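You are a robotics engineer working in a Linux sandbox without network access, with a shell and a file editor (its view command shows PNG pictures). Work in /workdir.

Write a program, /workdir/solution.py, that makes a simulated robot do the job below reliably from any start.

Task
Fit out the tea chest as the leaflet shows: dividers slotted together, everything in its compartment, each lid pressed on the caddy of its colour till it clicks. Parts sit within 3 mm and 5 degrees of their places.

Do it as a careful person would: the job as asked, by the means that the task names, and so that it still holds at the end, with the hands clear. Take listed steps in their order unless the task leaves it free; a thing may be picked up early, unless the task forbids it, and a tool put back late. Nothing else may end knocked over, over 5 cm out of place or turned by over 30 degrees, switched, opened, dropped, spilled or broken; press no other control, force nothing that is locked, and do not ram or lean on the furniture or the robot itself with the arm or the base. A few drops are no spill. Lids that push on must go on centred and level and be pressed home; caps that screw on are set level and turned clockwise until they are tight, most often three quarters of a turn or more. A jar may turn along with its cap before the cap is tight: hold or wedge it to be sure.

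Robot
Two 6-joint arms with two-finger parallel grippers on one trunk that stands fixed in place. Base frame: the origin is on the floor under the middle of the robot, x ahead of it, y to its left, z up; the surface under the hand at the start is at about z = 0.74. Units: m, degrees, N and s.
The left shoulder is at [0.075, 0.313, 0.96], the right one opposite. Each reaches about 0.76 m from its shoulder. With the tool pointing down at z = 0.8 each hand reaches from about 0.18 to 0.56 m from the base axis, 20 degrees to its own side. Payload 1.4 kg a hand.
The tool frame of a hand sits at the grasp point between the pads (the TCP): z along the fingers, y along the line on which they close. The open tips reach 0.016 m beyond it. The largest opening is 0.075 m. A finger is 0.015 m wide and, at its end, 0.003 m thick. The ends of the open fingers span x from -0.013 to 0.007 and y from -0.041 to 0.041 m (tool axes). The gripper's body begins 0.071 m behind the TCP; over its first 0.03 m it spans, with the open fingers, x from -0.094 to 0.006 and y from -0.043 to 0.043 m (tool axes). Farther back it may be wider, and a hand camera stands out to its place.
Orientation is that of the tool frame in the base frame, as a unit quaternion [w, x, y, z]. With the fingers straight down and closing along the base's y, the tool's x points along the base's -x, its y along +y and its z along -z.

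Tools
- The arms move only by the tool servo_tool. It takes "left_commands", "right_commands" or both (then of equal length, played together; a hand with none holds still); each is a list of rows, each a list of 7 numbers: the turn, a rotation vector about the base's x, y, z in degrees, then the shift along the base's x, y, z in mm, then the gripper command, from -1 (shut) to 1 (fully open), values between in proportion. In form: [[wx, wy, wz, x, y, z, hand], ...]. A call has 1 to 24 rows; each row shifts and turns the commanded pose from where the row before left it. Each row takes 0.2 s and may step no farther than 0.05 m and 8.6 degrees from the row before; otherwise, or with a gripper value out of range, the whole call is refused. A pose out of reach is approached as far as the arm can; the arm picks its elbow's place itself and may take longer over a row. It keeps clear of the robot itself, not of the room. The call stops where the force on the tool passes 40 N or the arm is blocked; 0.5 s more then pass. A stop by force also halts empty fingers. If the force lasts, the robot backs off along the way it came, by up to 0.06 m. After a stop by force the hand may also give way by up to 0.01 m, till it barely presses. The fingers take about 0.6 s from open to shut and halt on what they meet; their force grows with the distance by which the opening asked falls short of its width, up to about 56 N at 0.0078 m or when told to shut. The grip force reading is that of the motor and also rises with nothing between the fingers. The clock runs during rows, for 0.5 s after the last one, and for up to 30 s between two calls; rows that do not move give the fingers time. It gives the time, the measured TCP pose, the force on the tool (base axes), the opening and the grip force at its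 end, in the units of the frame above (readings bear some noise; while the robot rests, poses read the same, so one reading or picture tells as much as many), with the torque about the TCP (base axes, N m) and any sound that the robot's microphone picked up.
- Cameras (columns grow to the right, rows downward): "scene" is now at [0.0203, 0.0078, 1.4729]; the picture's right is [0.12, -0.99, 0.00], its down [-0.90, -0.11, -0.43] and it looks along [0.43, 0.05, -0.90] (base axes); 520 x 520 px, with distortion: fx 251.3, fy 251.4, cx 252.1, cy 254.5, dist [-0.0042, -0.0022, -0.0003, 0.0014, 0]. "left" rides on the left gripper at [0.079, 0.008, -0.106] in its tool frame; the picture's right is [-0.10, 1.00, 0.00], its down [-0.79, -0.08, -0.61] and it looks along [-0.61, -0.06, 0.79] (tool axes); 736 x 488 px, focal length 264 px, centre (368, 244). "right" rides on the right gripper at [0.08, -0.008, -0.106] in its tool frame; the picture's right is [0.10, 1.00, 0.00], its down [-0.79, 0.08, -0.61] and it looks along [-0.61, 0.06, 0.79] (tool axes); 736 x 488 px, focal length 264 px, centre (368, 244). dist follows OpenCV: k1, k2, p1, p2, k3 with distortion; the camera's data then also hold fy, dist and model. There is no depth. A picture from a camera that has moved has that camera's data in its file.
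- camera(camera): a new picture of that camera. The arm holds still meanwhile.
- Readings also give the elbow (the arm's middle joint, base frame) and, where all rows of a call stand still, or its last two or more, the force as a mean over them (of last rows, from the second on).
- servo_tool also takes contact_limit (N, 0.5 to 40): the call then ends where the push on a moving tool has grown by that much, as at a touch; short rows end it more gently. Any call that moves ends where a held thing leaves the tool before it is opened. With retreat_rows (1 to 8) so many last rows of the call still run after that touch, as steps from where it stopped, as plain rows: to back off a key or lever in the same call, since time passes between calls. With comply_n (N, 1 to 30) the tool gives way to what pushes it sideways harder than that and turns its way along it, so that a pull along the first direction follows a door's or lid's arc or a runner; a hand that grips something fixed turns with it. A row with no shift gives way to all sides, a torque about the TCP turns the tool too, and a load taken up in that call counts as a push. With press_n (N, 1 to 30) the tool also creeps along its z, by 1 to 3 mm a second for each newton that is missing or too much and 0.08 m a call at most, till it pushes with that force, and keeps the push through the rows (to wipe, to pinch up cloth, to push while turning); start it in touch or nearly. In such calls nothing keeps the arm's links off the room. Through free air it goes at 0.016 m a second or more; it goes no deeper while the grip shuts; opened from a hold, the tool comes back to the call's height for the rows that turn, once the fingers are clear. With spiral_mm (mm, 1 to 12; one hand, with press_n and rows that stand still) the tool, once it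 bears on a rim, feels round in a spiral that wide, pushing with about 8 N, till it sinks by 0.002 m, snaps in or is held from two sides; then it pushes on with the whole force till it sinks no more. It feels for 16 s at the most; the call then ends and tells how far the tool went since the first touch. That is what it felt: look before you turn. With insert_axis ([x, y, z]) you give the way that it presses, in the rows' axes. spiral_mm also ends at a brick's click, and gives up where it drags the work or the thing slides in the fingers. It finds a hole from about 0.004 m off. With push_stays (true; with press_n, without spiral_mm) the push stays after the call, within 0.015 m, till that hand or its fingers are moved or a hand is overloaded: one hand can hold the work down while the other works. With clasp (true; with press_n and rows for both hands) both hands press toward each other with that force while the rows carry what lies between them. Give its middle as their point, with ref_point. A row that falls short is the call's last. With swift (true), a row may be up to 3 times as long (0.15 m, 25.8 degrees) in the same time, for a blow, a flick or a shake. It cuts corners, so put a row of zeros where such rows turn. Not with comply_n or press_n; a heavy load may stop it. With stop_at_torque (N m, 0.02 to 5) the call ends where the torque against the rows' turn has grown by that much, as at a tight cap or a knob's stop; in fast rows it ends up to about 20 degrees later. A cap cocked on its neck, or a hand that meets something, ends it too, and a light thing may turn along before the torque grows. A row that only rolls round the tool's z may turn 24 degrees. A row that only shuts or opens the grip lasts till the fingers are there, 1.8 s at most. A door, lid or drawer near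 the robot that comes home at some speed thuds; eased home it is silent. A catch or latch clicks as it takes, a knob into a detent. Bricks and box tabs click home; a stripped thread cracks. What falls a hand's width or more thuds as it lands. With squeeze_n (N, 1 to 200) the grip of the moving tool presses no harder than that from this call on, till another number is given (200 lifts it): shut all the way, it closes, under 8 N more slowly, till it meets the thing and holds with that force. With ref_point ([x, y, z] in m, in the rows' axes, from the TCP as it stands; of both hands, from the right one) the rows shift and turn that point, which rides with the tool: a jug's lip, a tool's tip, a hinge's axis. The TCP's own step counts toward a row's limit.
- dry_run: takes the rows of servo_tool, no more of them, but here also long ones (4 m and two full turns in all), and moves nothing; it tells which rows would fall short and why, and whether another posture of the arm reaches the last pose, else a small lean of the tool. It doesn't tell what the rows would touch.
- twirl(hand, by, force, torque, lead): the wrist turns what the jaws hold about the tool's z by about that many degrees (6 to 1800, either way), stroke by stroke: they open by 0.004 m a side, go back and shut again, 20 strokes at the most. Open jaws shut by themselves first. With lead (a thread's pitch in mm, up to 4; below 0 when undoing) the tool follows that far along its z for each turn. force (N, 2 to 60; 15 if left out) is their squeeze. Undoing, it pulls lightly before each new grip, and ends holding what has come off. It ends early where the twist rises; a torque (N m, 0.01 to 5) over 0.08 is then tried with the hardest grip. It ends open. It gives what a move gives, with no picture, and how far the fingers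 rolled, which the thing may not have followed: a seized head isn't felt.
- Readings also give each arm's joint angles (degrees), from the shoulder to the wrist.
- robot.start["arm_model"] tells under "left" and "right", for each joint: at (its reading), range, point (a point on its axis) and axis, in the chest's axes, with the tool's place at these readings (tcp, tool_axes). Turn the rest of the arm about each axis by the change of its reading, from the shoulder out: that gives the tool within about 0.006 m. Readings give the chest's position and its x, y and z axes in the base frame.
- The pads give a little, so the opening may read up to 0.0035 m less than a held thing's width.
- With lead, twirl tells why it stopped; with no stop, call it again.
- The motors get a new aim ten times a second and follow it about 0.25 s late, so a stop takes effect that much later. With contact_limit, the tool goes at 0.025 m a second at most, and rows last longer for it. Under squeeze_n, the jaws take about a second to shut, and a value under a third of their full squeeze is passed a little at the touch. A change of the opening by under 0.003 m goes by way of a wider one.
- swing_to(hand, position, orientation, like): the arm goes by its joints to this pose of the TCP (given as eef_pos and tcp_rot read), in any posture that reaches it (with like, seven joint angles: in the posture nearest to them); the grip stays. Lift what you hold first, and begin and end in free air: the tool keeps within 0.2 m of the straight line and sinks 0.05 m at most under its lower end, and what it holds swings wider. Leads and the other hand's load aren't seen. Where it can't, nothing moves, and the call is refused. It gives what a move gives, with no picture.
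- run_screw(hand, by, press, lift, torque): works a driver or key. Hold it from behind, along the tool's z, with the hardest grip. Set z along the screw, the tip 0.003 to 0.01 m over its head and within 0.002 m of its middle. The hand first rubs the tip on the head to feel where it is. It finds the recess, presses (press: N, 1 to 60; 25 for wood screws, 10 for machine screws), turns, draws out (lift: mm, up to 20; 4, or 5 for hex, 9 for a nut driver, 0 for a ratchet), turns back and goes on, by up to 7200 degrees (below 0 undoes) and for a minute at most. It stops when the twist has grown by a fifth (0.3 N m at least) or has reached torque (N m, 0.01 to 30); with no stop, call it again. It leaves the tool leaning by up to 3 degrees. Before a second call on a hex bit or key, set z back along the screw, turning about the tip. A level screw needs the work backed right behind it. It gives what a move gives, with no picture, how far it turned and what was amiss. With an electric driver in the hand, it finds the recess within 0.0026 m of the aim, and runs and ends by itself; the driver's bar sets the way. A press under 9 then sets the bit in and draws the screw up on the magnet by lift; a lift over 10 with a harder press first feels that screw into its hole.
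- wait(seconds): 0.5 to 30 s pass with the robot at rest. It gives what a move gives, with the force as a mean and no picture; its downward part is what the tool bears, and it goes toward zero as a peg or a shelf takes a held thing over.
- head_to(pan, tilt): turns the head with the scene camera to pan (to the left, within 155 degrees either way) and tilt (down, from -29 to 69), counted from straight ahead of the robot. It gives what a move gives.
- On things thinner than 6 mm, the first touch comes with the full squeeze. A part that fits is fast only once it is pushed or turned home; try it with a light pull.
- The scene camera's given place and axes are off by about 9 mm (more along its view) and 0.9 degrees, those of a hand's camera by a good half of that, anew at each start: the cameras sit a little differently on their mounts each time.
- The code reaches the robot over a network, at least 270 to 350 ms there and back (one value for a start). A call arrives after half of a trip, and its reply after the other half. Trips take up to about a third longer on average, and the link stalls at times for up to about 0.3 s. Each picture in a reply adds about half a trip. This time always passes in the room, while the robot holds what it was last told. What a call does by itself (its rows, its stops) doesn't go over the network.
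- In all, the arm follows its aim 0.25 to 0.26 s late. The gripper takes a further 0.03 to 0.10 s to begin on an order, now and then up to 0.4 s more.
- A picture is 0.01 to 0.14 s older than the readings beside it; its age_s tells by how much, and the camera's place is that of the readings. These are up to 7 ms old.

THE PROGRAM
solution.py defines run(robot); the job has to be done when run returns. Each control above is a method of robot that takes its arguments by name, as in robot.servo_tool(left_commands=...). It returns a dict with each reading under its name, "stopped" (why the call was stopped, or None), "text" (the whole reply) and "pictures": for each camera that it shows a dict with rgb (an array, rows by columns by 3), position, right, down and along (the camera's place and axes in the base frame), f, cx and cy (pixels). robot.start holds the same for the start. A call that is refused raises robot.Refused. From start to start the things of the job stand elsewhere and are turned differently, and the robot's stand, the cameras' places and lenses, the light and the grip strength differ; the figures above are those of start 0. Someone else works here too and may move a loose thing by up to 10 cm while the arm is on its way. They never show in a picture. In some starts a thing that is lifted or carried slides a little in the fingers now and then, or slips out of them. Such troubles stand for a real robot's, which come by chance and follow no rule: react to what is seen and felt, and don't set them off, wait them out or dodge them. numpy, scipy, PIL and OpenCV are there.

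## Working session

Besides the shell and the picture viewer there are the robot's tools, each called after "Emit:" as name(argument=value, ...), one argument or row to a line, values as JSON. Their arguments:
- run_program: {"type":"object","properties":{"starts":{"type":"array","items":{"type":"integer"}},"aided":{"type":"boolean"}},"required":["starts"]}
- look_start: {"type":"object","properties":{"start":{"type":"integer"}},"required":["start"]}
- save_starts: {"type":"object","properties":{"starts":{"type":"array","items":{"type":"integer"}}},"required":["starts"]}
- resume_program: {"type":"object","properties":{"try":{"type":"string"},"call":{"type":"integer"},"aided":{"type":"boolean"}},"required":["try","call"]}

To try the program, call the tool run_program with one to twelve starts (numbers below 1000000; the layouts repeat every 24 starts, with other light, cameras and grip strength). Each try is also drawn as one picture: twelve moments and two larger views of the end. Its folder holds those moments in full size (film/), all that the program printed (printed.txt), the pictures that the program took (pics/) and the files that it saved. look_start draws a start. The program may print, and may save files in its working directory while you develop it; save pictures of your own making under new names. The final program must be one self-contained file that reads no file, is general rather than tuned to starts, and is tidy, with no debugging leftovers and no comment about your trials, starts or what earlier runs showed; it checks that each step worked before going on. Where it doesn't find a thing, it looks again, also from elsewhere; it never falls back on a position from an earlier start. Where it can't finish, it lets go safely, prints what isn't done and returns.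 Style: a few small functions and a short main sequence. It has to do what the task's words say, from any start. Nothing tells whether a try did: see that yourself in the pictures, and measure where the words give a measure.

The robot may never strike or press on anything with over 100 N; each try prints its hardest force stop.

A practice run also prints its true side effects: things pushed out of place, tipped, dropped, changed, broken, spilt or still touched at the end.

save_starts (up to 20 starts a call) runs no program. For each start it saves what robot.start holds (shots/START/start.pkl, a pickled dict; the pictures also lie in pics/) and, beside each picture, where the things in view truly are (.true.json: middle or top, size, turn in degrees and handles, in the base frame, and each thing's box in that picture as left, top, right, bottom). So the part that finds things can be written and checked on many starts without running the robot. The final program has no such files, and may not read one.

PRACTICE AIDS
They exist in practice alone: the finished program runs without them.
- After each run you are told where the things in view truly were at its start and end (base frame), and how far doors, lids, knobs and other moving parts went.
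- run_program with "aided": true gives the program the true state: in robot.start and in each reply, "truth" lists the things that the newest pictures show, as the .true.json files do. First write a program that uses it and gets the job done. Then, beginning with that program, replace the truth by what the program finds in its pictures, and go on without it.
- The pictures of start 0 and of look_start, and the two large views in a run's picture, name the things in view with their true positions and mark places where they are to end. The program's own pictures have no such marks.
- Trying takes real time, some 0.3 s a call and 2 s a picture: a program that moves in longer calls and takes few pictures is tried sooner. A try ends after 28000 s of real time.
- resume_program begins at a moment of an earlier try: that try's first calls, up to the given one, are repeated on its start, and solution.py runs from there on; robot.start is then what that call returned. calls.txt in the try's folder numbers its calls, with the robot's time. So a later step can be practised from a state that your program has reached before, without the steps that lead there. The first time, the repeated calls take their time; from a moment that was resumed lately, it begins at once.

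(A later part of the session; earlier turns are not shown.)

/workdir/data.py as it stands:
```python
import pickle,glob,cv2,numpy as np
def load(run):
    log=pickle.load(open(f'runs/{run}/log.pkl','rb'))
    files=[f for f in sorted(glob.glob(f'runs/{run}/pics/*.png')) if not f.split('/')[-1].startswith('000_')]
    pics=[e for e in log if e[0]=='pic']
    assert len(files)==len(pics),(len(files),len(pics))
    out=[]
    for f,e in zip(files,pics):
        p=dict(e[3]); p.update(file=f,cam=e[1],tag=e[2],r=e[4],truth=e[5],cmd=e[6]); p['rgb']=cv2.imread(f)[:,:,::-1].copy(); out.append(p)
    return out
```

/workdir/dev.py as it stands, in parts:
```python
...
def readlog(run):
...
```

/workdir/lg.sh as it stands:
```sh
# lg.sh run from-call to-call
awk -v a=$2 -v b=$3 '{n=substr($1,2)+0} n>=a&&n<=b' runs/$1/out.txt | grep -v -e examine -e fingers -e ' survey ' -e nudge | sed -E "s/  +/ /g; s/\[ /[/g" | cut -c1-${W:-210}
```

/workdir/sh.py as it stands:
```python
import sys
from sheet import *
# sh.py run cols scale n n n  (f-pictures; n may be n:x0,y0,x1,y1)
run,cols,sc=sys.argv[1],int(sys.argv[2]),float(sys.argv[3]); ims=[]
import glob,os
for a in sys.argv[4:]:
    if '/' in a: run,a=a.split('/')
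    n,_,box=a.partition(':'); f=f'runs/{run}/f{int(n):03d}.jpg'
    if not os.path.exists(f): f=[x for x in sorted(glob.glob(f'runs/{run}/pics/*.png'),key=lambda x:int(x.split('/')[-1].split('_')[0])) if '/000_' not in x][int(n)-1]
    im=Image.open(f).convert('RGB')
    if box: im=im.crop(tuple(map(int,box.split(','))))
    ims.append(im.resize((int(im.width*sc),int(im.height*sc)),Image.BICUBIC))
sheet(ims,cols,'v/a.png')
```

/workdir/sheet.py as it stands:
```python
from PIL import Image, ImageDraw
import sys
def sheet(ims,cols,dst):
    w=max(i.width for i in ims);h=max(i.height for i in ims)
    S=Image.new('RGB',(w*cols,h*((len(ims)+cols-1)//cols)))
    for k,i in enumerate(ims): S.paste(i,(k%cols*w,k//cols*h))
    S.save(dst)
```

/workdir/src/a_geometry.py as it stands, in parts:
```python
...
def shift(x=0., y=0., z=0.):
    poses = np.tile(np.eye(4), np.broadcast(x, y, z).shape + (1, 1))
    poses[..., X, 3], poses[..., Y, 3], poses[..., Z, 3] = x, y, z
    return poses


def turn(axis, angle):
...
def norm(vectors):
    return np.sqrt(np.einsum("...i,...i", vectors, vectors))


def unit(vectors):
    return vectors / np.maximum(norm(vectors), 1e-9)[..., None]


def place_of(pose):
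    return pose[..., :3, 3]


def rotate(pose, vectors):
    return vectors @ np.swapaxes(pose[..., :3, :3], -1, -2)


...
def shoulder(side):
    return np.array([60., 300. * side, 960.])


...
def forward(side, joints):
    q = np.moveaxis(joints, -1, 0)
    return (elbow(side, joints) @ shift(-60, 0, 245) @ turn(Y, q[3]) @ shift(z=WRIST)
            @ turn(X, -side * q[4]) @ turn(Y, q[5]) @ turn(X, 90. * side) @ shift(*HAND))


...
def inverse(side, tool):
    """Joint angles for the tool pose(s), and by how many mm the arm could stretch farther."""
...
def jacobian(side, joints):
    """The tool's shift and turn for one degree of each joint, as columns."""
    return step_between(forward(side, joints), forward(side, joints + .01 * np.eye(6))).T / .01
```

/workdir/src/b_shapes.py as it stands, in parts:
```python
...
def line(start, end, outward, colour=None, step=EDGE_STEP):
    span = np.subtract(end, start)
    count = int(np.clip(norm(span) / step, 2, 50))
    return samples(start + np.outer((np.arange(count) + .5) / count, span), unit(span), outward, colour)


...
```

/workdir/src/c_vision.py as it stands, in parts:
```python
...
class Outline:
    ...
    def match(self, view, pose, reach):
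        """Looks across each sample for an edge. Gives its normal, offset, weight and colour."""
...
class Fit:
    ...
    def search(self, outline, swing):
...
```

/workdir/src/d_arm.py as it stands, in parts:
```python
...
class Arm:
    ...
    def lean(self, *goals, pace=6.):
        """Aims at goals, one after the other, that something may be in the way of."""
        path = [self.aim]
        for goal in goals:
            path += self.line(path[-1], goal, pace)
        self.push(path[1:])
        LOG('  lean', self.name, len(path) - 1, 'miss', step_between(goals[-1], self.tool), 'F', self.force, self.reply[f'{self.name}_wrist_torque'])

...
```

```bash
cd /workdir && cat > tm2.py <<'E'
from dev import *
np.set_printoptions(precision=1,suppress=True,linewidth=200)
vec=lambda l:np.array(re.findall(r'\[([-\d\. ]+)\]',l.split(']',1)[1])[0].split(),float)
TK={(r['run'],r['call']):r for r in pickle.load(open('/tmp/tk.pkl','rb'))}
for run in sorted(glob.glob(f'runs/{sys.argv[1]}*')):
    loads=[]; pr=None
    for l in open(run+'/out.txt'):
        if not re.match(r'\[\d+ p',l): continue
        k=int(l[1:].split()[0])
        if '] gripped' in l: loads=[]; pr=[]
        if '] on caddy' in l or '] pressed' in l: pr.append(vec(l))
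        if ']   load' in l and float(l.split(' q ')[1].split()[0])>.4: loads.append(vec(l))
        if '  standing' in l and (run[5:],k) in TK: TK[run[5:],k].update(loads=list(loads),pr=pr)
def foot(r,o):
    t=np.radians(r['tilt']); h=57
    return np.array([-np.cos(t)*o[0]+np.sin(t)*o[2], -h*np.radians(o[4])])
S=[r for r in TK.values() if r['kind']=='closed caddy' and r['fresh'] and r['q']>.45 and r['pr']]
A=[]
for r in S:
    res=r['off']-r['rel'][:2]; x=res[0]+foot(r,r['loads'][-1]).sum(); p=r['pr'][-1]
    A.append([res[0],x,x-50*np.radians(p[4]),x-50*np.radians(r['pr'][0][4]),res[1],res[1]+50*np.radians(p[3])]); print(r['run'][9:],r['call'],'tilt %2d'%r['tilt'],'on',r['pr'][0],'pressed',len(r['pr'])-1,p,'->',np.array(A[-1]))
print(np.mean(A,0),np.std(A,0))
E
python3 tm2.py 014
```

```text
30 417 tilt 35 on [1.  1.5 1.4 0.1 0.4 0.2] pressed 2 [ 0.2  2.3 -5.7  0.7  0.3  0.4] -> [-1.9 -1.7 -2.  -2.   1.6  2.2]
30 442 tilt 30 on [-1.  -0.8  3.   0.  -0.1 -0. ] pressed 2 [-2.6  1.2 -2.9 -0.1  0.   0.4] -> [ 1.7  0.9  0.9  1.  -0.3 -0.4]
30 471 tilt 25 on [ 2.1  0.   7.6  0.1 -0.4  0.1] pressed 1 [ 0.8  2.5 -4.5  1.1 -0.  -0.1] -> [-2.1 -3.7 -3.7 -3.4 -1.5 -0.5]
30 494 tilt 29 on [ 2.2 -1.7  1.4 -0.1 -0.1 -0. ] pressed 1 [ 1.5 -1.8 -2.1 -0.3  0.2 -0.1] -> [ 0.7  0.  -0.1  0.1 -0.6 -0.8]
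30 517 tilt 20 on [ 1.8  1.4  1.   0.2  0.1 -0.1] pressed 2 [ 1.9  3.  -4.1  0.8  0.1 -0.3] -> [ 0.7 -0.4 -0.5 -0.5 -0.2  0.4]
31 530 tilt 25 on [ 2.5  0.8  8.1 -0.4 -1.   0.1] pressed 1 [-1.1  1.6 -4.6 -0.2 -0.3 -0. ] -> [-3.6 -4.6 -4.3 -3.7  3.5  3.2]
31 597 tilt  9 on [-0.6 -0.2  6.5  0.2  0.2 -0.1] pressed 2 [ 0.1 -4.7 -8.6 -1.1  0.3  0.4] -> [1.7 1.7 1.5 1.5 1.9 1. ]
31 668 tilt 10 on [ 0.3 -0.7  6.7 -0.1 -0.5  0.1] pressed 4 [ -3.5   2.9 -14.6   0.4   1.   -0. ] -> [ 0.2 -0.1 -1.   0.4  3.   3.4]
31 739 tilt 10 on [ 0.2 -2.2  7.7 -0.6 -0.3  0.1] pressed 7 [-0.6  2.3 -6.   0.1  0.1  0.5] -> [-0.4 -0.5 -0.6 -0.2  0.6  0.6]
31 796 tilt 15 on [-0.7 -1.4  1.2 -0.  -0.2 -0.2] pressed 2 [-0.9  1.7 -5.2  0.4 -0.  -0.4] -> [-2.4 -2.8 -2.8 -2.7 -0.7 -0.4]
47 371 tilt 55 on [ 4.8  1.3  2.1  0.  -0.4 -0.2] pressed 2 [ 4.7 -1.2 -3.4 -0.8 -1.7 -0.9] -> [ 1.5 -1.4  0.  -1.1 -1.6 -2.3]
47 397 tilt 24 on [ 0.3 -1.2  1.1  0.1 -0.  -0.2] pressed 2 [-1.2  0.2 -4.   0.2  0.3 -0.2] -> [-1.9 -2.4 -2.7 -2.4 -0.3 -0.1]
47 463 tilt 19 on [ 0.5  1.5  1.8  0.7 -0.1  0.1] pressed 2 [-0.4  1.6 -3.   0.8  0.4 -0.1] -> [-0.8 -0.9 -1.3 -0.9 -1.1 -0.4]
47 486 tilt 19 on [-0.1  0.6  7.2  0.3 -0.3 -0.6] pressed 2 [-0.8 -1.8 -2.1 -0.5  0.1 -0.6] -> [-3.1 -3.2 -3.3 -3.  -0.9 -1.3]
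47 566 tilt 15 on [ 2.8  1.9  0.7  0.3  0.2 -0.2] pressed 2 [ 1.9  2.8 -2.7  0.7  0.5 -0.2] -> [-0.2 -0.  -0.5 -0.2 -1.  -0.4]
50 609 tilt 24 on [2.1 0.7 0.4 0.2 0.1 0. ] pressed 2 [ 1.3  0.8 -6.4 -0.3  0.1  0.2] -> [-2.7 -4.2 -4.3 -4.3 -1.7 -1.9]
50 673 tilt 15 on [-2.5 -0.8  3.1 -0.1  0.  -0.3] pressed 2 [-3.4 -1.3 -5.  -0.6  0.2 -0.3] -> [-0.9 -0.8 -1.  -0.8 -1.1 -1.6]
50 792 tilt 13 on [ 3.  -0.9  8.  -0.5 -0.3 -0.1] pressed 3 [ 2.8 -1.4 -3.4 -0.7 -0.6 -0.1] -> [-2.7 -0.3  0.1 -0.1 -0.9 -1.6]
50 875 tilt 15 on [-2.2 -0.2  0.1  0.3  0.2  0. ] pressed 2 [-2.2 -1.  -5.6 -0.3  0.   0.1] -> [-0.1 -0.4 -0.4 -0.5  0.6  0.3]
52 517 tilt 25 on [-1.1  0.3  3.9 -0.1 -0.   0.1] pressed 2 [-3.2  0.  -4.4  0.   0.2 -0.2] -> [1.  0.8 0.6 0.8 1.  1.1]
52 546 tilt 20 on [ 1.6 -1.9  0.1 -0.1 -0.1 -0.1] pressed 1 [ 0.8 -2.  -3.2  0.1  0.2 -0. ] -> [-1.6 -2.5 -2.7 -2.5  1.8  1.8]
52 614 tilt 15 on [ 3.3  0.6  8.6 -0.2 -0.4 -0.1] pressed 1 [ 0.3  1.7 -2.8 -0.   0.2  0. ] -> [-0.7 -2.  -2.2 -1.6 -0.3 -0.3]
52 645 tilt 14 on [ 0.6  0.3  1.9 -0.1  0.1  0.1] pressed 2 [ 0.2  0.4 -4.7  0.1  0.4 -0. ] -> [-1.1 -1.7 -2.  -1.7 -0.5 -0.4]
56 463 tilt 35 on [ 0.3  0.6  2.2  0.1 -0.4 -0. ] pressed 2 [ 0.   1.8 -4.3  0.4 -0.3  0.5] -> [ 0.9 -0.4 -0.1 -0.1  1.1  1.5]
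56 508 tilt 20 on [ 1.1  0.9  0.4 -0.1 -0.4  0.4] pressed 2 [ 0.   1.6 -5.1  0.1  0.1  0.4] -> [-0.8 -1.9 -2.  -1.6 -2.8 -2.7]
56 576 tilt 15 on [ 1.6 -1.5  2.2 -0.1 -0.3  0.2] pressed 2 [ 0.4 -1.  -4.2 -0.   0.   0.3] -> [-0.5 -1.5 -1.5 -1.2 -0.4 -0.4]
56 606 tilt 10 on [ 0.6 -0.1  3.1 -0.2 -0.1  0.1] pressed 2 [-0.8  0.1 -3.1 -0.2  0.1  0.1] -> [-0.3 -0.5 -0.6 -0.4  1.6  1.5]
56 630 tilt  5 on [ 0.2  0.   1.8  0.1 -0.1  0.2] pressed 2 [-0.7 -0.8 -3.5 -0.1  0.3  0.2] -> [2.1 1.4 1.1 1.5 0.2 0.1]
57 526 tilt 10 on [-2.   0.6 12.8  0.5 -0.4 -0. ] pressed 1 [-5.3  2.   1.1  0.8  0.4  0. ] -> [-0.8 -1.5 -1.8 -1.1 -3.2 -2.5]
57 574 tilt 34 on [ 0.9  0.9  4.9  0.1 -0.5 -0.2] pressed 1 [-1.5  0.5 -3.5  0.1 -0.1 -0.2] -> [2.4 0.3 0.4 0.7 0.8 0.9]
57 731 tilt 25 on [ 2.6  0.5  0.2  0.3 -0.2 -0.1] pressed 2 [ 1.5 -0.7 -8.  -0.2  0.1 -0.3] -> [-0.1 -2.  -2.1 -1.9 -0.9 -1. ]
57 755 tilt 19 on [ 4.6 -0.6  8.3  0.3 -1.1 -0.2] pressed 1 [ 1.7 -0.4 -3.6 -0.   0.  -0.2] -> [-0.7 -2.4 -2.4 -1.4 -0.  -0. ]
57 783 tilt 15 on [ 1.6 -0.2  1.3 -0.3 -0.3  0. ] pressed 2 [ 0.2  0.6 -4.1 -0.2  0.5  0.2] -> [ 1.6  2.   1.5  2.2 -1.3 -1.5]
63 468 tilt 25 on [ 3.5 -0.4  8.8  0.4 -0.9 -0.3] pressed 1 [-0.9 -0.1 -2.9  0.4  0.2 -0.2] -> [-2.6 -3.4 -3.5 -2.6  3.5  3.9]
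63 521 tilt 19 on [ 1.8 -0.1  1.9 -0.5  0.2 -0.3] pressed 3 [-0.6 -4.1 -9.  -2.3  2.2 -1.3] -> [-3.6  2.4  0.5  2.3  2.  -0.1]
63 564 tilt 15 on [ 2.1 -0.5  1.2 -0.1 -0.2 -0. ] pressed 2 [ 1.2 -1.4 -4.7 -0.2 -0.1  0.1] -> [-1.8 -2.1 -2.1 -2.  -2.5 -2.6]
63 628 tilt 10 on [ 3.3  0.4  1.2  0.1  0.1 -0.1] pressed 2 [ 2.  -0.2 -4.7 -0.4  0.6  0.1] -> [-0.5 -1.5 -2.1 -1.6  0.1 -0.3]
63 655 tilt  9 on [ 2.6  1.6  0.7  0.5 -0.2 -0. ] pressed 2 [ 2.8  3.2 -5.   0.9  0.   0.1] -> [ 1.  -0.9 -0.9 -0.8 -1.6 -0.8]
67 499 tilt 29 on [ 1.9  1.5  1.9 -0.   0.1  0.2] pressed 2 [-0.7  1.4 -8.9 -0.4  0.7  0.3] -> [ 1.5 -0.2 -0.8 -0.3  1.6  1.2]
67 568 tilt 25 on [ 3.9 -0.6  9.  -0.5 -1.  -0.1] pressed 1 [-1.1  1.  -4.1 -0.1  0.2 -0.3] -> [ 3.1  0.2  0.   1.1 -0.8 -0.8]
67 628 tilt 25 on [ 4.4  1.   0.  -0.2  0.1 -0.1] pressed 1 [ 3.7  1.8 -4.4  0.3  0.4 -0.3] -> [-6.2 -6.6 -7.  -6.7  1.1  1.4]
67 828 tilt 19 on [ 2.   1.   5.6 -0.6 -0.7  0.2] pressed 2 [-1.4  3.3 -7.9  0.5  0.2  0.1] -> [-1.5 -2.5 -2.7 -1.9 -0.   0.4]
[-0.6 -1.2 -1.4 -1.  -0.  -0. ] [1.9 1.8 1.7 1.8 1.5 1.5]
```

```bash
cd /workdir && cat ti.py; echo ------; cat tj.py; grep -h "real" runs/014*/out.txt
```

```text
from dev import *
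R=[]
for run in sorted(glob.glob('runs/01[345]*')):
    kind=None; seq=[]
    for l in open(run+'/out.txt'):
        m=re.search(r'PLAN wood (\w+) divider',l)
        if m: kind=m[1]
        A=[np.array(x.split(),float) for x in re.findall(r'\[([-\d\. ]+)\]',l.split(']',1)[1])] if re.search(r'\] +(aimed|entered|lean|down|side)',l) else None
        if '] aimed' in l: aim=A[0]; off=[float(x) for x in l.split()[-3:]]
        if ']   lean' in l: lean=A
        if ']   side' in l: side=A[0]; q=float(l.split(' q ')[1].split()[0])
        if '] entered' in l: R.append(dict(run=run[5:],call=l.split()[0][1:],kind=kind,aim=aim,off=off,lean=lean[0],F=lean[1],pos=A[0],h=A[1],q=q,down=[]))
        if '] down' in l: R[-1]['down'].append(A[1].max())
pickle.dump(R,open('/tmp/ti.pkl','wb'))
for b in('013','014','015'):
  for kind in('long','short'):
    S=[r for r in R if r['run'].startswith(b) and r['kind']==kind]; F=[r for r in S if r['off'][1:]==[0,0]]
    print(b,kind,'dips',len(S),'entered',sum(bool(r['down']) for r in S),'| plain',len(F),sum(bool(r['down']) for r in F),'downs',np.bincount([len(r['down']) for r in S])[1:])
for kind in('long','short'):
    print(kind,np.sort([r['h'].max() for r in R if r['kind']==kind]).round(1))
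    print(' aim sd',np.array([r['aim'] for r in R if r['kind']==kind]).std(0))
------
from dev import *
R=pickle.load(open('/tmp/ti.pkl','rb'))
im=np.full((1000,1500,3),255,'u1')
def plot(i,j,x,y,c,title,sx=50,sy=50):
    o=np.array([250+500*j,250+500*i])
    for k in range(-4,5):
        cv2.line(im,(o[0]+50*k,o[1]-230),(o[0]+50*k,o[1]+230),(150,150,150) if k==0 else (225,225,225)); cv2.line(im,(o[0]-230,o[1]+50*k),(o[0]+230,o[1]+50*k),(150,150,150) if k==0 else (225,225,225))
    for a,b,g in zip(x,y,c): cv2.circle(im,(int(o[0]+np.clip(a*sx,-240,240)),int(o[1]-np.clip(b*sy,-240,240))),4,{'g':(0,160,0),'orange':(0,160,255),'r':(0,0,220)}[g],-1)
    cv2.putText(im,title,(o[0]-230,o[1]-230),0,.6,(0,0,0))
for i,kind in enumerate(('long','short')):
    S=[r for r in R if r['kind']==kind and r['off'][1:]==[0,0]]
    h=np.array([r['h'].max() for r in S]); c=np.where(h<-4.2,'g',np.where(h<-.9,'orange','r'))
    P=np.array([r['pos'] for r in S]); A=np.array([r['aim'] for r in S])+np.array([[r['off'][0],0,0,0,0,0] for r in S]); 
    plot(i,0,P[:,0],P[:,1],c,kind+' after'); plot(i,1,A[:,0],A[:,1],c,'aimed'); plot(i,2,P[:,0],h+4,c,'x after vs h+4',50,25)
    for g in ('g','orange','r'): print(kind,g,(c==g).sum(),'after',P[c==g].mean(0),P[c==g].std(0),'aim',A[c==g].mean(0),A[c==g].std(0))
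cv2.imwrite('v/a.png',im)
[923 p245 t1726] real 2978.65 cpu 143.71
[1501 p366 t2439] real 4531.95 cpu 224.35
[865 p232 t1452] real 2685.56 cpu 128.63
[1719 p565 t3626] real 6298.83 cpu 709.89
[1030 p300 t1895] real 3314.32 cpu 196.04
[818 p228 t1382] real 2547.19 cpu 112.46
[1146 p302 t1920] real 3453.01 cpu 166.19
[202 p81 t538] real 836.43 cpu 149.85
[1061 p296 t1892] real 3434.69 cpu 194.62
[1297 p345 t2115] real 3980.62 cpu 199.45
```

```bash
cd /workdir && cat > to.py <<'E'
from dev import *
np.set_printoptions(precision=1,suppress=True,linewidth=200)
def tool(r,h):
    w,x,y,z=r[h+'_tcp_rot']; P=shift(*np.multiply(r[h+'_eef_pos'],1000)); P[:3,:3]=Rotation.from_quat([x,y,z,w]).as_matrix(); return P
R=[]
for run in sorted(glob.glob('runs/01[3-9]*')):
    if not os.path.exists(run+'/log.pkl'): continue
    L=readlog(run[5:]); kind=None; Q={}; G={}
    for h,s in(('left',1),('right',-1)):
        q=[]; lag=[]; link=0
        for n,k,r in L:
            q.append(inverse(s,tool(r,h))[0] if h+'_eef_pos' in r else q[-1]); g=np.clip(q[-1][0]-link,-.09,.09); link=q[-1][0]-g; lag.append(g)
        Q[h],G[h]=np.array(q),np.array(lag)
    for l in open(run+'/out.txt'):
        if not re.match(r'\[\d+ p',l): continue
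        k=int(l[1:].split()[0])
        m=re.search(r'PLAN wood (\w+) divider',l)
        if m: kind=m[1]
        A=[np.array(x.split(),float) for x in re.findall(r'\[([-\d\. ]+)\]',l.split(']',1)[1])] if re.search(r'\] +(aimed|entered|lean|down|hover|destination)',l) else None
        if '] destination' in l: head=A[0][5]
        if '] hover' in l: kh=k
        if '] aimed' in l: aim=A[0]; off=[float(x) for x in l.split()[-3:]]; ka=k
        if ']   lean' in l: lean=A; h=l.split()[4]; kl=k
        if '] entered' in l:
            s=1 if h=='left' else -1; J=jacobian(s,Q[h][ka]); back=turn(Z,-head)
            play=rotate(back,-J[:3,0]*(G[h][ka]-G[h][kh])); rad=rotate(back,unit((place_of(forward(s,Q[h][ka]))-shoulder(s))*[1,1,0]))
            R.append(dict(run=run[5:],call=k,kind=kind,aim=aim,off=off,lean=rotate(back,lean[0][:3]),play=play,play2=rotate(back,-J[:3,0]*(G[h][kl]-G[h][kh])),rad=rad,pos=A[0],h=A[1],reach=norm((place_of(forward(s,Q[h][ka]))-shoulder(s))[:2])))
pickle.dump(R,open('/tmp/to.pkl','wb'))
E
timeout 550 python3 to.py; cat > to2.py <<'E'
from dev import *
R=pickle.load(open('/tmp/to.pkl','rb'))
im=np.full((1000,1500,3),255,'u1')
def plot(i,j,P,c,title):
    o=np.array([250+500*j,250+500*i])
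    for k in range(-4,5):
        cv2.line(im,(o[0]+50*k,o[1]-230),(o[0]+50*k,o[1]+230),(150,150,150) if k==0 else (225,225,225)); cv2.line(im,(o[0]-230,o[1]+50*k),(o[0]+230,o[1]+50*k),(150,150,150) if k==0 else (225,225,225))
    for (a,b),g in zip(P,c): cv2.circle(im,(int(o[0]+np.clip(a*50,-240,240)),int(o[1]-np.clip(b*50,-240,240))),4,{'g':(0,160,0),'orange':(0,160,255),'r':(0,0,220)}[g],-1)
    cv2.putText(im,title,(o[0]-230,o[1]-230),0,.6,(0,0,0))
for i,kind in enumerate(('long','short')):
    S=[r for r in R if r['kind']==kind]
    h=np.array([r['h'].max() for r in S]); c=np.where(h<-4.2,'g',np.where(h<-.9,'orange','r'))
    sg=np.array([np.sign(r['rad'][:2]) for r in S])
    A=np.array([r['aim'][:2]+[r['off'][0],(r['off'][1]+r['off'][2])/2] for r in S]); Pl=np.array([r['play'][:2] for r in S])
    plot(i,0,A*sg,c,kind+' aimed (outward +)'); plot(i,1,(A+Pl)*sg,c,'aimed with play'); plot(i,2,np.array([r['pos'][:2] for r in S])*sg,c,'after')
    print(kind,'rad',np.mean([abs(r['rad']) for r in S],0))
    for g in('g','orange','r'): print(g,(c==g).sum(),((A+Pl)*sg)[c==g].mean(0),((A+Pl)*sg)[c==g].std(0),'after',(np.array([r['pos'][:2] for r in S])*sg)[c==g].mean(0))
cv2.imwrite('v/a.png',im)
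E
python3 to2.py
```

```text
long rad [0.42 0.9  0.  ]
g 18 [0.15 0.2 ] [1.14 0.82] after [ 0.15 -0.12]
orange 13 [ 0.41 -0.13] [1.1  1.43] after [0.57 0.03]
r 23 [-0.19 -0.67] [1.15 1.49] after [0.48 0.28]
short rad [0.86 0.48 0.  ]
g 64 [-0.22  0.16] [0.62 0.96] after [-0.4  -0.01]
orange 33 [ 0.01 -0.22] [0.75 0.9 ] after [1.31 0.34]
r 34 [0.34 0.19] [1.05 1.13] after [2.07 1.07]
```

View /workdir/v/a.png

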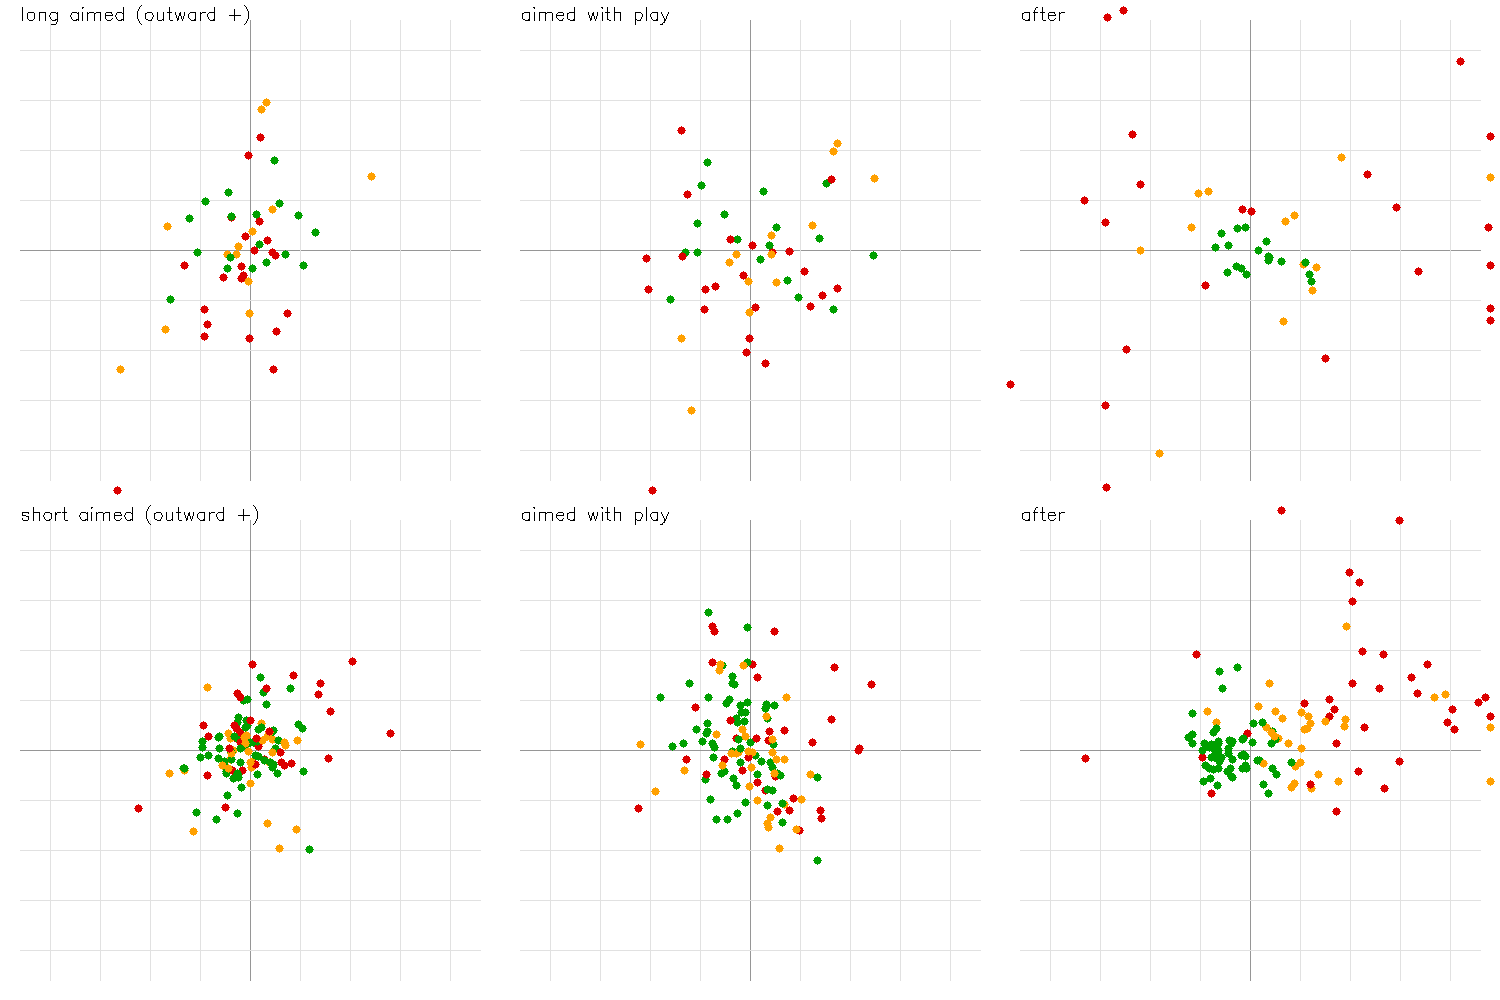

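```bash
cd /workdir && cat > to3.py <<'E'
from dev import *
np.set_printoptions(precision=1,suppress=True,linewidth=200)
R=pickle.load(open('/tmp/to.pkl','rb'))
for r in R:
    if r['kind']=='long': print(r['run'][:3],r['run'][9:],r['call'],'off',np.array(r['off']),'aim',r['aim'][[0,1,2,4,5]],'play',r['play'][:2],'rad',r['rad'][:2],'R%d'%r['reach'],'lean',r['lean'],'pos',r['pos'][[0,1,4,5]],'h',r['h'],'OK' if r['h'].max()<-4.2 else '')
E
python3 to3.py
```

```text
013 26 81 off [0. 0. 0.] aim [ 0.4 -0.8 42.9  0.1 -0. ] play [0.8 0.3] rad [ 0.4 -0.9] R491 lean [0.1 1.2 5.4] pos [ 1.1  0.3 -1.   0.1] h [-7.1 -2. ] 
013 26 93 off [-0.3  0.   0. ] aim [ 1.4  0.3 42.8  0.1  0.1] play [-1.3 -0.5] rad [ 0.4 -0.9] R490 lean [-0.5  1.3  0.7] pos [ 0.2  0.   0.1 -0. ] h [-9.2 -9.8] OK
013 27 83 off [0. 0. 0.] aim [-1.2  0.6 43.7 -0.  -0.1] play [ 1.4 -0.8] rad [0.5 0.9] R524 lean [ 0.9  0.7 -3.4] pos [ 1.2 -0.5 -0.2 -0.1] h [-13.3 -12.4] OK
013 28 77 off [0. 0. 0.] aim [ 1.   0.7 43.3 -0.2 -0.1] play [-0.7  0.5] rad [0.6 0.8] R554 lean [-1.1 -1.3 -7. ] pos [-0.7  0.1  0.1  0.1] h [-16.9 -17.6] OK
013 30 81 off [0. 0. 0.] aim [-0.5  0.5 38.9  0.4  0.1] play [-1.5 -0.4] rad [ 0.2 -1. ] R520 lean [ 0.2 -0.2  6.3] pos [-3.3 -1.   1.8 -0.4] h [-0.3 -9.3] 
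013 30 92 off [0.3 0.  0. ] aim [-0.2  0.4 40.   0.1 -0.2] play [-1.3 -0.3] rad [ 0.2 -1. ] R520 lean [0.7 0.1 1.9] pos [-0.1 -0.5 -0.4 -0. ] h [-8.1 -6. ] OK
013 31 79 off [0. 0. 0.] aim [-0.5  0.4 41.8 -0.1  0.2] play [1.4 0.6] rad [ 0.4 -0.9] R490 lean [ 1.6 -0.9  0. ] pos [0.4 0.1 0.2 0.1] h [-10.2 -11. ] OK
013 33 74 off [0. 0. 0.] aim [-0.2 -0.3 41.2  0.2 -0. ] play [ 1.4 -0.8] rad [0.5 0.9] R527 lean [2.5 1.9 1.7] pos [ 6.4  2.3 -3.3 -0.3] h [-15.8   0.4] 
013 33 86 off [-0.3  0.   0. ] aim [-0.1 -0.1 39.   0.  -0. ] play [ 1.  -0.6] rad [0.5 0.9] R527 lean [ 0.4 -0.7  6.9] pos [ 0.9  0.7 -0.4  0.1] h [-3.8 -1.7] 
013 33 98 off [-0.3  1.5 -1.5] aim [-0.1  0.7 43.7 -0.1  0. ] play [ 1.2 -0.7] rad [0.5 0.9] R528 lean [0.8 0.6 6.2] pos [ 2.9  0.8 -1.4 -1. ] h [-6.8 -0.1] 
013 33 104 off [-0.3 -1.5  1.5] aim [ 0.  -0.1 40.7 -0.4 -0.1] play [0. 0.] rad [0.5 0.9] R527 lean [-0.8 -0.8  4.9] pos [-2.2 -0.  -1.   0.1] h [-6.7 -1.8] 
013 33 116 off [-1.3  1.5  1.5] aim [-0.4 -3.1 38.1  0.2 -0.1] play [ 0.3 -0.2] rad [0.5 0.9] R527 lean [-0.2  0.9  7.8] pos [ 1.8  1.9 -0.1 -0.4] h [-1.6 -0.9] 
013 33 128 off [ 1.3 -1.5 -1.5] aim [-0.8 -0.9 40.3  0.2  0.1] play [-0.5  0.3] rad [0.5 0.9] R527 lean [1.5 0.5 3. ] pos [ 4.8  0.5 -2.5 -0.1] h [-12.1   0. ] 
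013 33 141 off [0. 0. 0.] aim [ 0.7 -0.1 41.9 -0.1 -0.1] play [-0.3  0.2] rad [0.5 0.9] R530 lean [-1.  -0.8 -0.8] pos [-0.2 -0.4 -0.3 -0.1] h [-10.4  -9.2] OK
013 34 77 off [0. 0. 0.] aim [ 2.4  1.5 46.4 -0.3 -0.1] play [ 0.1 -0. ] rad [0.5 0.9] R527 lean [1.9 1.8 4.4] pos [ 6.8  1.5 -2.  -0.4] h [-11.2  -1.1] 
013 34 89 off [-0.3  0.   0. ] aim [ 0.9  0.9 41.2 -0.1 -0.1] play [-1.4  0.8] rad [0.5 0.9] R525 lean [-0.5 -0.7 -0.8] pos [-0.3  0.4  0.4  0.1] h [-10.2 -12.1] OK
013 46 79 off [0. 0. 0.] aim [ 0.2  0.1 40.5 -0.  -0.2] play [-1.2  0.4] rad [0.3 0.9] R480 lean [-1.1 -1.1 -0.1] pos [-0.3 -0.3  0.   0.1] h [ -9.9 -10.2] OK
014 30 78 off [0. 0. 0.] aim [-0.4 -1.2 43.6  0.1  0.1] play [-0.5 -0.1] rad [ 0.2 -1. ] R521 lean [ 2.4  1.  -2.2] pos [ 0.4  0.1 -0.5  0.1] h [-12.4 -10. ] OK
014 31 78 off [0. 0. 0.] aim [ 0.1  0.  40.  -0.1  0.1] play [-0.5 -0.2] rad [ 0.4 -0.9] R495 lean [ 0.9 -0.9  5.4] pos [-2.9 -0.6  1.1 -0.6] h [ 0.  -5.3] 
014 31 88 off [0.3 0.  0. ] aim [ 0.2  0.1 41.7 -0.3  0.3] play [-0.5 -0.2] rad [ 0.4 -0.9] R495 lean [-0.3 -0.6  8.3] pos [-0.9  0.7 -0.  -0.1] h [0.  0.2] 
014 31 100 off [-0.3  1.5 -1.5] aim [-0.6  1.2 40.8 -0.1  0.1] play [0. 0.] rad [ 0.4 -0.9] R494 lean [0.1 1.9 7. ] pos [-5.   2.7  0.6 -0.7] h [-0.3 -3.4] 
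014 31 112 off [ 0.3 -1.5  1.5] aim [-1.2  1.7 38.9 -0.  -0. ] play [1.2 0.5] rad [ 0.4 -0.9] R493 lean [2.5 1.1 4.7] pos [ 1.5  2.2 -1.2  1. ] h [-5.9  0.2] 
014 31 119 off [-0.3  1.5  1.5] aim [ 0.3  0.3 40.4 -0.3 -0. ] play [-0. -0.] rad [ 0.4 -0.9] R494 lean [-0.2 -0.1  7.8] pos [-2.9  3.1  0.4 -0.5] h [-0.1 -2.2] 
014 31 129 off [ 0.3 -1.5 -1.5] aim [ 0.2 -0.3 43.4  0.1  0. ] play [1.  0.5] rad [ 0.4 -0.9] R497 lean [-0.7 -0.7 -2.1] pos [-0.1  0.5  0.3 -0.1] h [-10.5 -12.1] OK
014 47 72 off [0. 0. 0.] aim [ 0.3  0.2 42.1  0.  -0.1] play [ 1.4 -1. ] rad [0.6 0.8] R543 lean [3.2 0.7 5.5] pos [ 5.7 -1.4 -1.1 -0.6] h [-5.5 -0.3] 
014 47 80 off [-0.3  0.   0. ] aim [-0.8 -0.1 41.9  0.2  0.1] play [ 0. -0.] rad [0.6 0.8] R542 lean [ 1.2 -0.6  2.3] pos [ 0.6 -0.2 -0.4  0.1] h [-7.5 -5.4] OK
014 50 80 off [0. 0. 0.] aim [ 1.3 -0.3 42.5 -0.4  0.1] play [1.2 0.5] rad [ 0.4 -0.9] R486 lean [-0.6 -1.5  1.9] pos [ 0.4  0.2 -0.1 -0.1] h [-7.8 -7.3] OK
014 50 112 off [0. 0. 0.] aim [-0.9 -1.  41.2  0.   0.1] play [1.4 0.5] rad [ 0.3 -0.9] R486 lean [ 1.5 -0.8  1.4] pos [ 1.1  0.2 -0.2 -0.1] h [-8.4 -7.4] OK
014 52 76 off [0. 0. 0.] aim [ 0.3 -0.2 40.6 -0.1 -0.1] play [ 1.4 -0.9] rad [0.6 0.8] R551 lean [ 0.8  0.6 -4.3] pos [-0.5 -0.4 -0.1 -0.1] h [-13.5 -12.9] OK
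014 56 78 off [0. 0. 0.] aim [-0.   0.6 42.1  0.  -0.1] play [0. 0.] rad [ 0.4 -0.9] R486 lean [ 0.3 -0.3  7.8] pos [-1.  -1.1  0.5  0.1] h [-1.6 -4.2] 
014 56 84 off [0.3 0.  0. ] aim [ 0.1  0.1 43.3  0.  -0.1] play [0. 0.] rad [ 0.4 -0.9] R486 lean [0.1 0.1 8.4] pos [ 0.  -0.8 -0.1 -0. ] h [-1.5 -0.8] 
014 56 94 off [-0.3  1.5 -1.5] aim [ 0.1  0.6 43.1  0.1 -0. ] play [-1.2 -0.4] rad [ 0.3 -0.9] R487 lean [-0.4 -1.1  6.6] pos [-2.2 -1.3  1.3 -0.7] h [ 0.1 -6.5] 
014 56 100 off [ 0.3 -1.5  1.5] aim [-0.4  0.5 40.4  0.3  0.1] play [0. 0.] rad [ 0.3 -0.9] R487 lean [1.2 0.  6.8] pos [-0.2 -0.8  1.5  0.7] h [ 0.2 -7.4] 
014 56 111 off [0.6 1.5 1.5] aim [ 0.1 -0.2 41.7  0.2 -0.1] play [-1.4 -0.5] rad [ 0.3 -0.9] R487 lean [-0.3 -2.4  5.9] pos [-2.4 -2.3  1.5 -0.5] h [ 0.2 -7.2] 
014 56 123 off [ 0.3 -1.5 -1.5] aim [-0.3 -0.4 42.1  0.2 -0.1] play [-1.3 -0.5] rad [ 0.3 -0.9] R489 lean [ 0.  -1.9  7.8] pos [-2.5 -4.8  1.  -0.3] h [ 0.2 -4.8] 
014 56 137 off [0. 0. 0.] aim [ 0.2 -0.6 42.  -0.   0.1] play [-1.4 -0.5] rad [ 0.3 -0.9] R487 lean [ 1.1 -2.2  8. ] pos [-2.9 -4.7  0.8 -0.5] h [-0.3 -4. ] 
014 56 149 off [0.3 0.  0. ] aim [-0.2 -0.7 43.1 -0.  -0.2] play [1.3 0.5] rad [ 0.4 -0.9] R487 lean [1.4 1.4 1.5] pos [ 1.2  0.6 -0.2  0.2] h [-8.6 -7.7] OK
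014 57 75 off [0. 0. 0.] aim [-0.1  0.3 42.6 -0.1 -0.1] play [ 1.2 -0.7] rad [0.5 0.9] R525 lean [2.4 0.4 5.1] pos [ 5.2 -0.3 -1.5 -0.5] h [-8.  -0.4] 
014 57 87 off [-0.3  0.   0. ] aim [-1.4  0.5 42.4  0.   0.1] play [ 1.2 -0.7] rad [0.5 0.9] R524 lean [1.6 0.3 3.6] pos [ 0.7  0.6 -1.5  0.2] h [-9.3 -1.8] 
014 57 99 off [-0.3  1.5 -1.5] aim [-1.  -0.3 40.9  0.1  0.2] play [ 1.4 -0.8] rad [0.5 0.9] R524 lean [1.9 0.1 2. ] pos [ 5.1 -1.2 -3.  -1.1] h [-14.3   0.3] 
014 57 111 off [-0.3 -1.5  1.5] aim [-2.3 -2.4 37.8  0.3 -0.1] play [ 1.4 -0.8] rad [0.5 0.9] R522 lean [-1.5 -2.1  7.9] pos [-1.8 -4.1 -0.   0.4] h [-1.6 -1.6] 
014 57 123 off [0.3 1.5 1.5] aim [-0.1  1.3 44.3 -0.1  0.1] play [ 1.4 -0.8] rad [0.5 0.9] R529 lean [-0.1 -1.6  4.7] pos [ 1.2 -0.8 -1.4 -0.2] h [-8.4 -1.5] 
014 57 131 off [-0.3 -1.5 -1.5] aim [ 0.3  0.2 42.3 -0.   0.2] play [-0.  0.] rad [0.5 0.9] R525 lean [0.4 1.  6.4] pos [ 0.7 -1.4  0.8  0.4] h [-1.2 -5. ] 
014 57 148 off [0. 0. 0.] aim [ 0.5 -1.6 38.5  0.1  0.1] play [-1.4  0.8] rad [0.5 0.9] R522 lean [1.7 0.9 2.2] pos [ 2.4  1.5 -2.6  0.5] h [-12.8   0.1] 
014 57 160 off [-0.3  0.   0. ] aim [ 0.5  2.2 43.  -0.5 -0.1] play [ 1.4 -0.8] rad [0.5 0.9] R527 lean [2.8 3.2 7. ] pos [ 4.2  3.8 -1.  -0.3] h [-5.  -0.1] 
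014 57 172 off [-0.3  1.5 -1.5] aim [-2.4 -5.2 37.4  0.5 -0.1] play [ 0.7 -0.4] rad [0.5 0.9] R520 lean [-3.9 -3.3  8. ] pos [-2.9 -4.7  0.5 -0.8] h [-0.2 -2.4] 
014 57 184 off [ 0.3 -1.5  1.5] aim [-1.2 -1.5 43.6  0.1 -0. ] play [-1.2  0.7] rad [0.5 0.9] R523 lean [-1.5 -2.9  0.5] pos [-2.5 -2.   3.2  0.8] h [ -0.1 -16.1] 
014 57 196 off [0.3 1.5 1.5] aim [-1.9 -2.5 37.1  0.3  0.1] play [ 0. -0.] rad [0.5 0.9] R522 lean [-0.7 -1.1  1.1] pos [-0.6  0.3 -0.1  0. ] h [-8.9 -8.2] OK
014 58 81 off [0. 0. 0.] aim [ 0.3  3.  46.9 -0.3  0.1] play [ 1.4 -0.8] rad [0.5 0.9] R527 lean [0.3 0.1 6.9] pos [ 1.3 -0.3 -0.1 -0.4] h [-4.  -3.4] 
014 63 75 off [0. 0. 0.] aim [-0.4  0.1 42.1  0.2 -0.1] play [1.1 0.5] rad [ 0.4 -0.9] R495 lean [-0.6  0.5 -1.6] pos [ 0.3 -0.2  0.3  0. ] h [-11.5 -13.1] OK
014 67 78 off [0. 0. 0.] aim [-0.1  0.5 41.  -0.   0. ] play [1.6 0.4] rad [ 0.2 -1. ] R521 lean [ 2.2 -1.   5.3] pos [ 3.4  0.4 -1.   0.4] h [-5.5 -0.4] 
014 67 87 off [-0.3  0.   0. ] aim [ 0.3 -0.4 41.9 -0.  -0.2] play [0.4 0.1] rad [ 0.2 -1. ] R521 lean [-0.2 -1.5  7.1] pos [-0.8 -1.2 -0.1 -0.1] h [-2.1 -1.8] 
014 67 95 off [ 0.3  1.5 -1.5] aim [-0.5 -0.1 42.5  0.  -0.1] play [0.7 0.2] rad [ 0.2 -1. ] R520 lean [ 0.8 -1.3  7.1] pos [-1.2 -0.5 -0.1 -0.6] h [-1.9 -1.1] 
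014 67 102 off [-0.3 -1.5  1.5] aim [-0.1 -0.7 42.6  0.3 -0.1] play [-0.1 -0. ] rad [ 0.2 -1. ] R523 lean [ 0.2 -0.5  2.5] pos [-0.4 -0.1 -0.   0.1] h [-7.  -6.9] OK
```

```bash
cd /workdir && grep -n -e "green lid" runs/014_start52/out.txt | grep -v -e examine -e TRUTH | cut -c1-220 | head -20; W=200 sh lg.sh 014_start52 470 492 | grep -v TRUTH; cat runs/014_start52/printed.txt | head -20
```

```text
643:[395 p125 t718] PLAN green lid at y = 112 mm right 71.40
645:[397 p126 t722]   sight green lid [-4.13  0.95  1.27 -0.29  0.51 -1.28] q 0.89 0.88 shown 1.00 [0.53 0.35 0.43 0.61 0.3  2.23]
646:[397 p126 t722] take green lid right 59.63 tilt 54.42 55.00 at [ 772.5  -397.27  737.79   -0.34    0.69    6.75]
648:[399 p127 t725]   sight green lid [ 0.5   1.83  0.47  0.38 -0.09 -0.16] q 0.97 0.24 shown 0.92 [0.58 0.33 0.34 0.23 0.21 3.8 ]
651:[402 p127 t730] gripped green lid 0.30 [ 1.01 -0.88 -0.36  0.16 -0.23 -0.18]
652:[403 p127 t732] SETBACK the green lid was missed
668:[416 p132 t762] search green lid [ 869.65 -409.02  738.93   -0.     -0.2     1.96]
669:[416 p132 t762] PLAN green lid at y = 112 mm left inf
670:[416 p132 t762] SETBACK the green lid is out of reach
680:[423 p135 t781] search green lid [ 869.81 -410.82  735.97   -0.09    0.14    0.31]
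681:[423 p135 t781] PLAN green lid at y = 112 mm left inf
682:[423 p135 t781] SETBACK the green lid is out of reach
694:[432 p139 t799] search green lid [ 868.71 -412.73  735.28   -0.15    0.1    -6.51]
695:[432 p139 t799] PLAN green lid at y = 112 mm left inf
696:[432 p139 t799] SETBACK the green lid is out of reach
710:[443 p144 t823] search green lid [ 867.94 -413.48  735.15   -0.13    0.01    5.15]
711:[443 p144 t823] PLAN green lid at y = 112 mm left inf
712:[443 p144 t823] SETBACK the green lid is out of reach
724:[452 p148 t842] search green lid [ 869.88 -414.16  736.83   -0.12    0.04    2.67]
725:[452 p148 t842] PLAN green lid at y = 112 mm left inf
[470 p155 t888] move right 16 miss [-3.45 2.62 -7.76 -0.04 0.37 -0.09] F [2. -0.8 0.6]
[472 p156 t892] move right 13 miss [-0.5 -3.12 4.95 0.05 -0.01 -0.11] F [0.4 0.1 0.5]
[472 p156 t892] search green lid [870.13 -411.46 738.24 -0.42 -0.77 -11.61]
[472 p156 t892] PLAN green lid at y = 112 mm left inf
[472 p156 t892] SETBACK the green lid is out of reach
[473 p156 t897] move right 15 miss [2.04 2.08 -0.14 0.05 -0.63 0.2 ] F [-3.7 -1.3 -0.5]
[475 p157 t903] move right 23 miss [-0.39 0.02 -4.03 0.4 -0.09 -0.21] F [2.3 -1.1 0.6]
[477 p158 t908] move right 16 miss [-1. 1.02 1.99 0.17 0.04 0.19] F [4. -1.9 0.9]
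[479 p159 t912] move right 14 miss [-0.67 0.51 3.23 0.26 -0.27 -0.08] F [0.9 1.1 0.1]
[479 p159 t912] search green lid [868.86 -412.4 734.37 -0.1 -0.01 1.3 ]
[479 p159 t912] PLAN green lid at y = 112 mm left inf
[479 p159 t912] SETBACK the green lid is out of reach
[480 p159 t918] move right 15 miss [1.04 1. -0.78 -0.08 -0.49 0.18] F [-3.9 0.2 -1.3]
[483 p160 t926] move right 27 miss [1.51 -1.49 -1.57 0.26 -0.02 0.03] F [-2.4 1.1 -0.4]
[485 p161 t928] move right 7 miss [-1.32 0.83 0.49 -0.14 -0.15 0.33] F [-1.2 -0.1 -1. ]
[487 p162 t933] move right 13 miss [0.47 -2.27 2.18 0.03 0.22 -0.01] F [1.8 -0.2 1.1]
[487 p162 t933] search green lid [869.45 -411.33 735.99 -0.08 0.03 -0.76]
[487 p162 t933] PLAN green lid at y = 112 mm left inf
[487 p162 t933] SETBACK the green lid is out of reach
[487 p162 t933] FAILED green lid at y = 112 mm 9 False
[487 p162 t933] FINAL wood long divider at y = 0 mm [-0. -0. 0. -0. -0. 180.]
[487 p162 t933] FINAL wood short divider at y = -84 mm [0. -0. 0. -0. 0. 0.]
[487 p162 t933] FINAL wood short divider at y = -28 mm [0. -0. 0. 0. -0. -0.]
[487 p162 t933] FINAL wood short divider at y = 28 mm [0. -0. 0. 0. 0. 0.]
[487 p162 t933] FINAL wood short divider at y = 84 mm [0. -0. 0. -0. -0. 0.]
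[487 p162 t933] FINAL green caddy at y = 112 mm [0.33 -2.42 0.27 0.04 0.03 -29.33]
[487 p162 t933] FINAL yellow caddy at y = 56 mm [-0.48 -0.09 -0.24 -0.03 0.04 47.59]
[487 p162 t933] FINAL red caddy at y = 0 mm [1.38 1.02 -0.28 -0.02 0.04 44.08]
[487 p162 t933] FINAL blue caddy at y = -56 mm [-0.07 -0.2 -0.25 -0.03 0.03 47.25]
[487 p162 t933] FINAL purple caddy at y = -112 mm [0.63 0.86 -0.08 -0.01 0.04 37.49]
[487 p162 t933] PLAN yellow lid at y = 56 mm right 4.74
[488 p162 t938] move right 12 miss [-2.26 -1.76 -0.59 0.09 0.01 -0.08] F [-0.3 -0.4 1. ]
[489 p163 t938] sight yellow lid [4.65 3.41 -1.62 -0.94 3.34 -3.68] q 0.69 0.63 shown 1.00 [0.51 0.5 0.81 0.64 0.6 2.9 ]
[489 p163 t938] take yellow lid right 4.25 tilt 21.62 25.00 at [322.25 -169.36 732.94 -1.33 3.18 -8.96]
[490 p163 t941] move right 7 miss [3.53 4.67 -1.48 0.37 -0.21 0.23] F [-1.2 -2. 1.2]
[491 p164 t941] sight yellow lid [-1.67 -2.58 6.7 0.9 -2.79 -0.46] q 0.99 0.61 shown 1.00 [0.4 0.33 0.4 0.29 0.25 3.58]
Setback: the blue caddy has slipped out.
Setback: the green lid was missed.
Setback: the green lid is out of reach.
Setback: the green lid is out of reach.
Setback: the green lid is out of reach.
Setback: the green lid is out of reach.
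Setback: the green lid is out of reach.
Setback: the green lid is out of reach.
Setback: the green lid is out of reach.
Setback: the green lid is out of reach.
Setback: the green lid is out of reach.
Setback: the pink carton has slipped out.
Setback: the amber jar has slipped out.
Setback: the green lid is out of reach.
Setback: the green lid is out of reach.
Setback: the green lid is out of reach.
Setback: the green lid is out of reach.
Setback: the green lid is out of reach.
Setback: the green lid is out of reach.
Setback: the green lid is out of reach.
```

Emit:
look_start(
  start=52,
)

```text
clock: 0.0
left_eef_pos: [0.3036, 0.136, 1.0173]
left_tcp_rot: [0.0, 0.002, 1.0, -0.005]
left_force: [0.2, -1.0, -1.0]
left_wrist_torque: [0.04, 0.0, 0.0]
left_grip_width: 0.075
left_grasp_force: 0.1
left_joint angles: [29.4, 13.4, 0.0, 81.2, 85.2, 89.5, 29.3]
left_elbow: [0.1341, 0.2596, 1.2179]
right_eef_pos: [0.2753, -0.4452, 0.9874]
right_tcp_rot: [-0.003, 0.001, 1.0, -0.003]
right_force: [-0.7, -0.2, 0.6]
right_wrist_torque: [-0.02, 0.0, 0.04]
right_grip_width: 0.0749
right_grasp_force: 0.0
right_joint angles: [-29.0, 5.5, 0.0, 97.2, 77.4, 90.4, -28.9]
right_elbow: [0.1, -0.3234, 1.2233]
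chest position: [-0.0001, 0.0, 0.9598]
chest axes: [[1.0, -0.0004, 0.0], [0.0004, 1.0, 0.0], [0.0, 0.0, 1.0]]
head pan, tilt: [0.5, 58.2]
pictures: runs/015_start52/pics/000_scene.png, runs/015_start52/pics/000_right.png, runs/015_start52/pics/000_left.png
```

```bash
cd /workdir && W=200 sh lg.sh 014_start52 395 404 | grep -v TRUTH; python3 sh.py 014_start52 2 1.1 126 127 130 131
```

```text
[395 p125 t718] chest right [0.5 -0.97 0.24 0.1 -0.13 -0.13] q 0.88 shown 0.63 [0.33 0.32 0.33 0.11 0.15 0.1 ]
[395 p125 t718] standing purple caddy [28.63 -111.14 7.92 -0.01 0.04 37.49] q 0.88 0.78 shown 0.68
[395 p125 t718] DONE purple caddy at y = -112 mm 1 1.07
[395 p125 t718] PLAN green lid at y = 112 mm right 71.40
[396 p125 t722] move right 11 miss [0.29 -1.17 -0.84 -0.19 0.29 -0.11] F [-2.2 0.5 0.5]
[397 p126 t722] sight green lid [-4.13 0.95 1.27 -0.29 0.51 -1.28] q 0.89 0.88 shown 1.00 [0.53 0.35 0.43 0.61 0.3 2.23]
[397 p126 t722] take green lid right 59.63 tilt 54.42 55.00 at [772.5 -397.27 737.79 -0.34 0.69 6.75]
[398 p126 t725] move right 7 miss [1.33 2.24 2.51 -0.1 -0.61 0.12] F [-1.9 -0.4 1.5]
[399 p127 t725] sight green lid [0.5 1.83 0.47 0.38 -0.09 -0.16] q 0.97 0.24 shown 0.92 [0.58 0.33 0.34 0.23 0.21 3.8 ]
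[400 p127 t728] move right 3 miss [-1.68 -0.39 0.1 0.18 0.02 -0.18] F [-6. -0.1 1.3]
[402 p127 t730] gripped green lid 0.30 [1.01 -0.88 -0.36 0.16 -0.23 -0.18]
[403 p127 t732] SETBACK the green lid was missed
[404 p127 t735] move right 10 miss [-0.48 1.23 -6.39 0.1 0.63 0.16] F [0.7 -0.8 -1.3]
```

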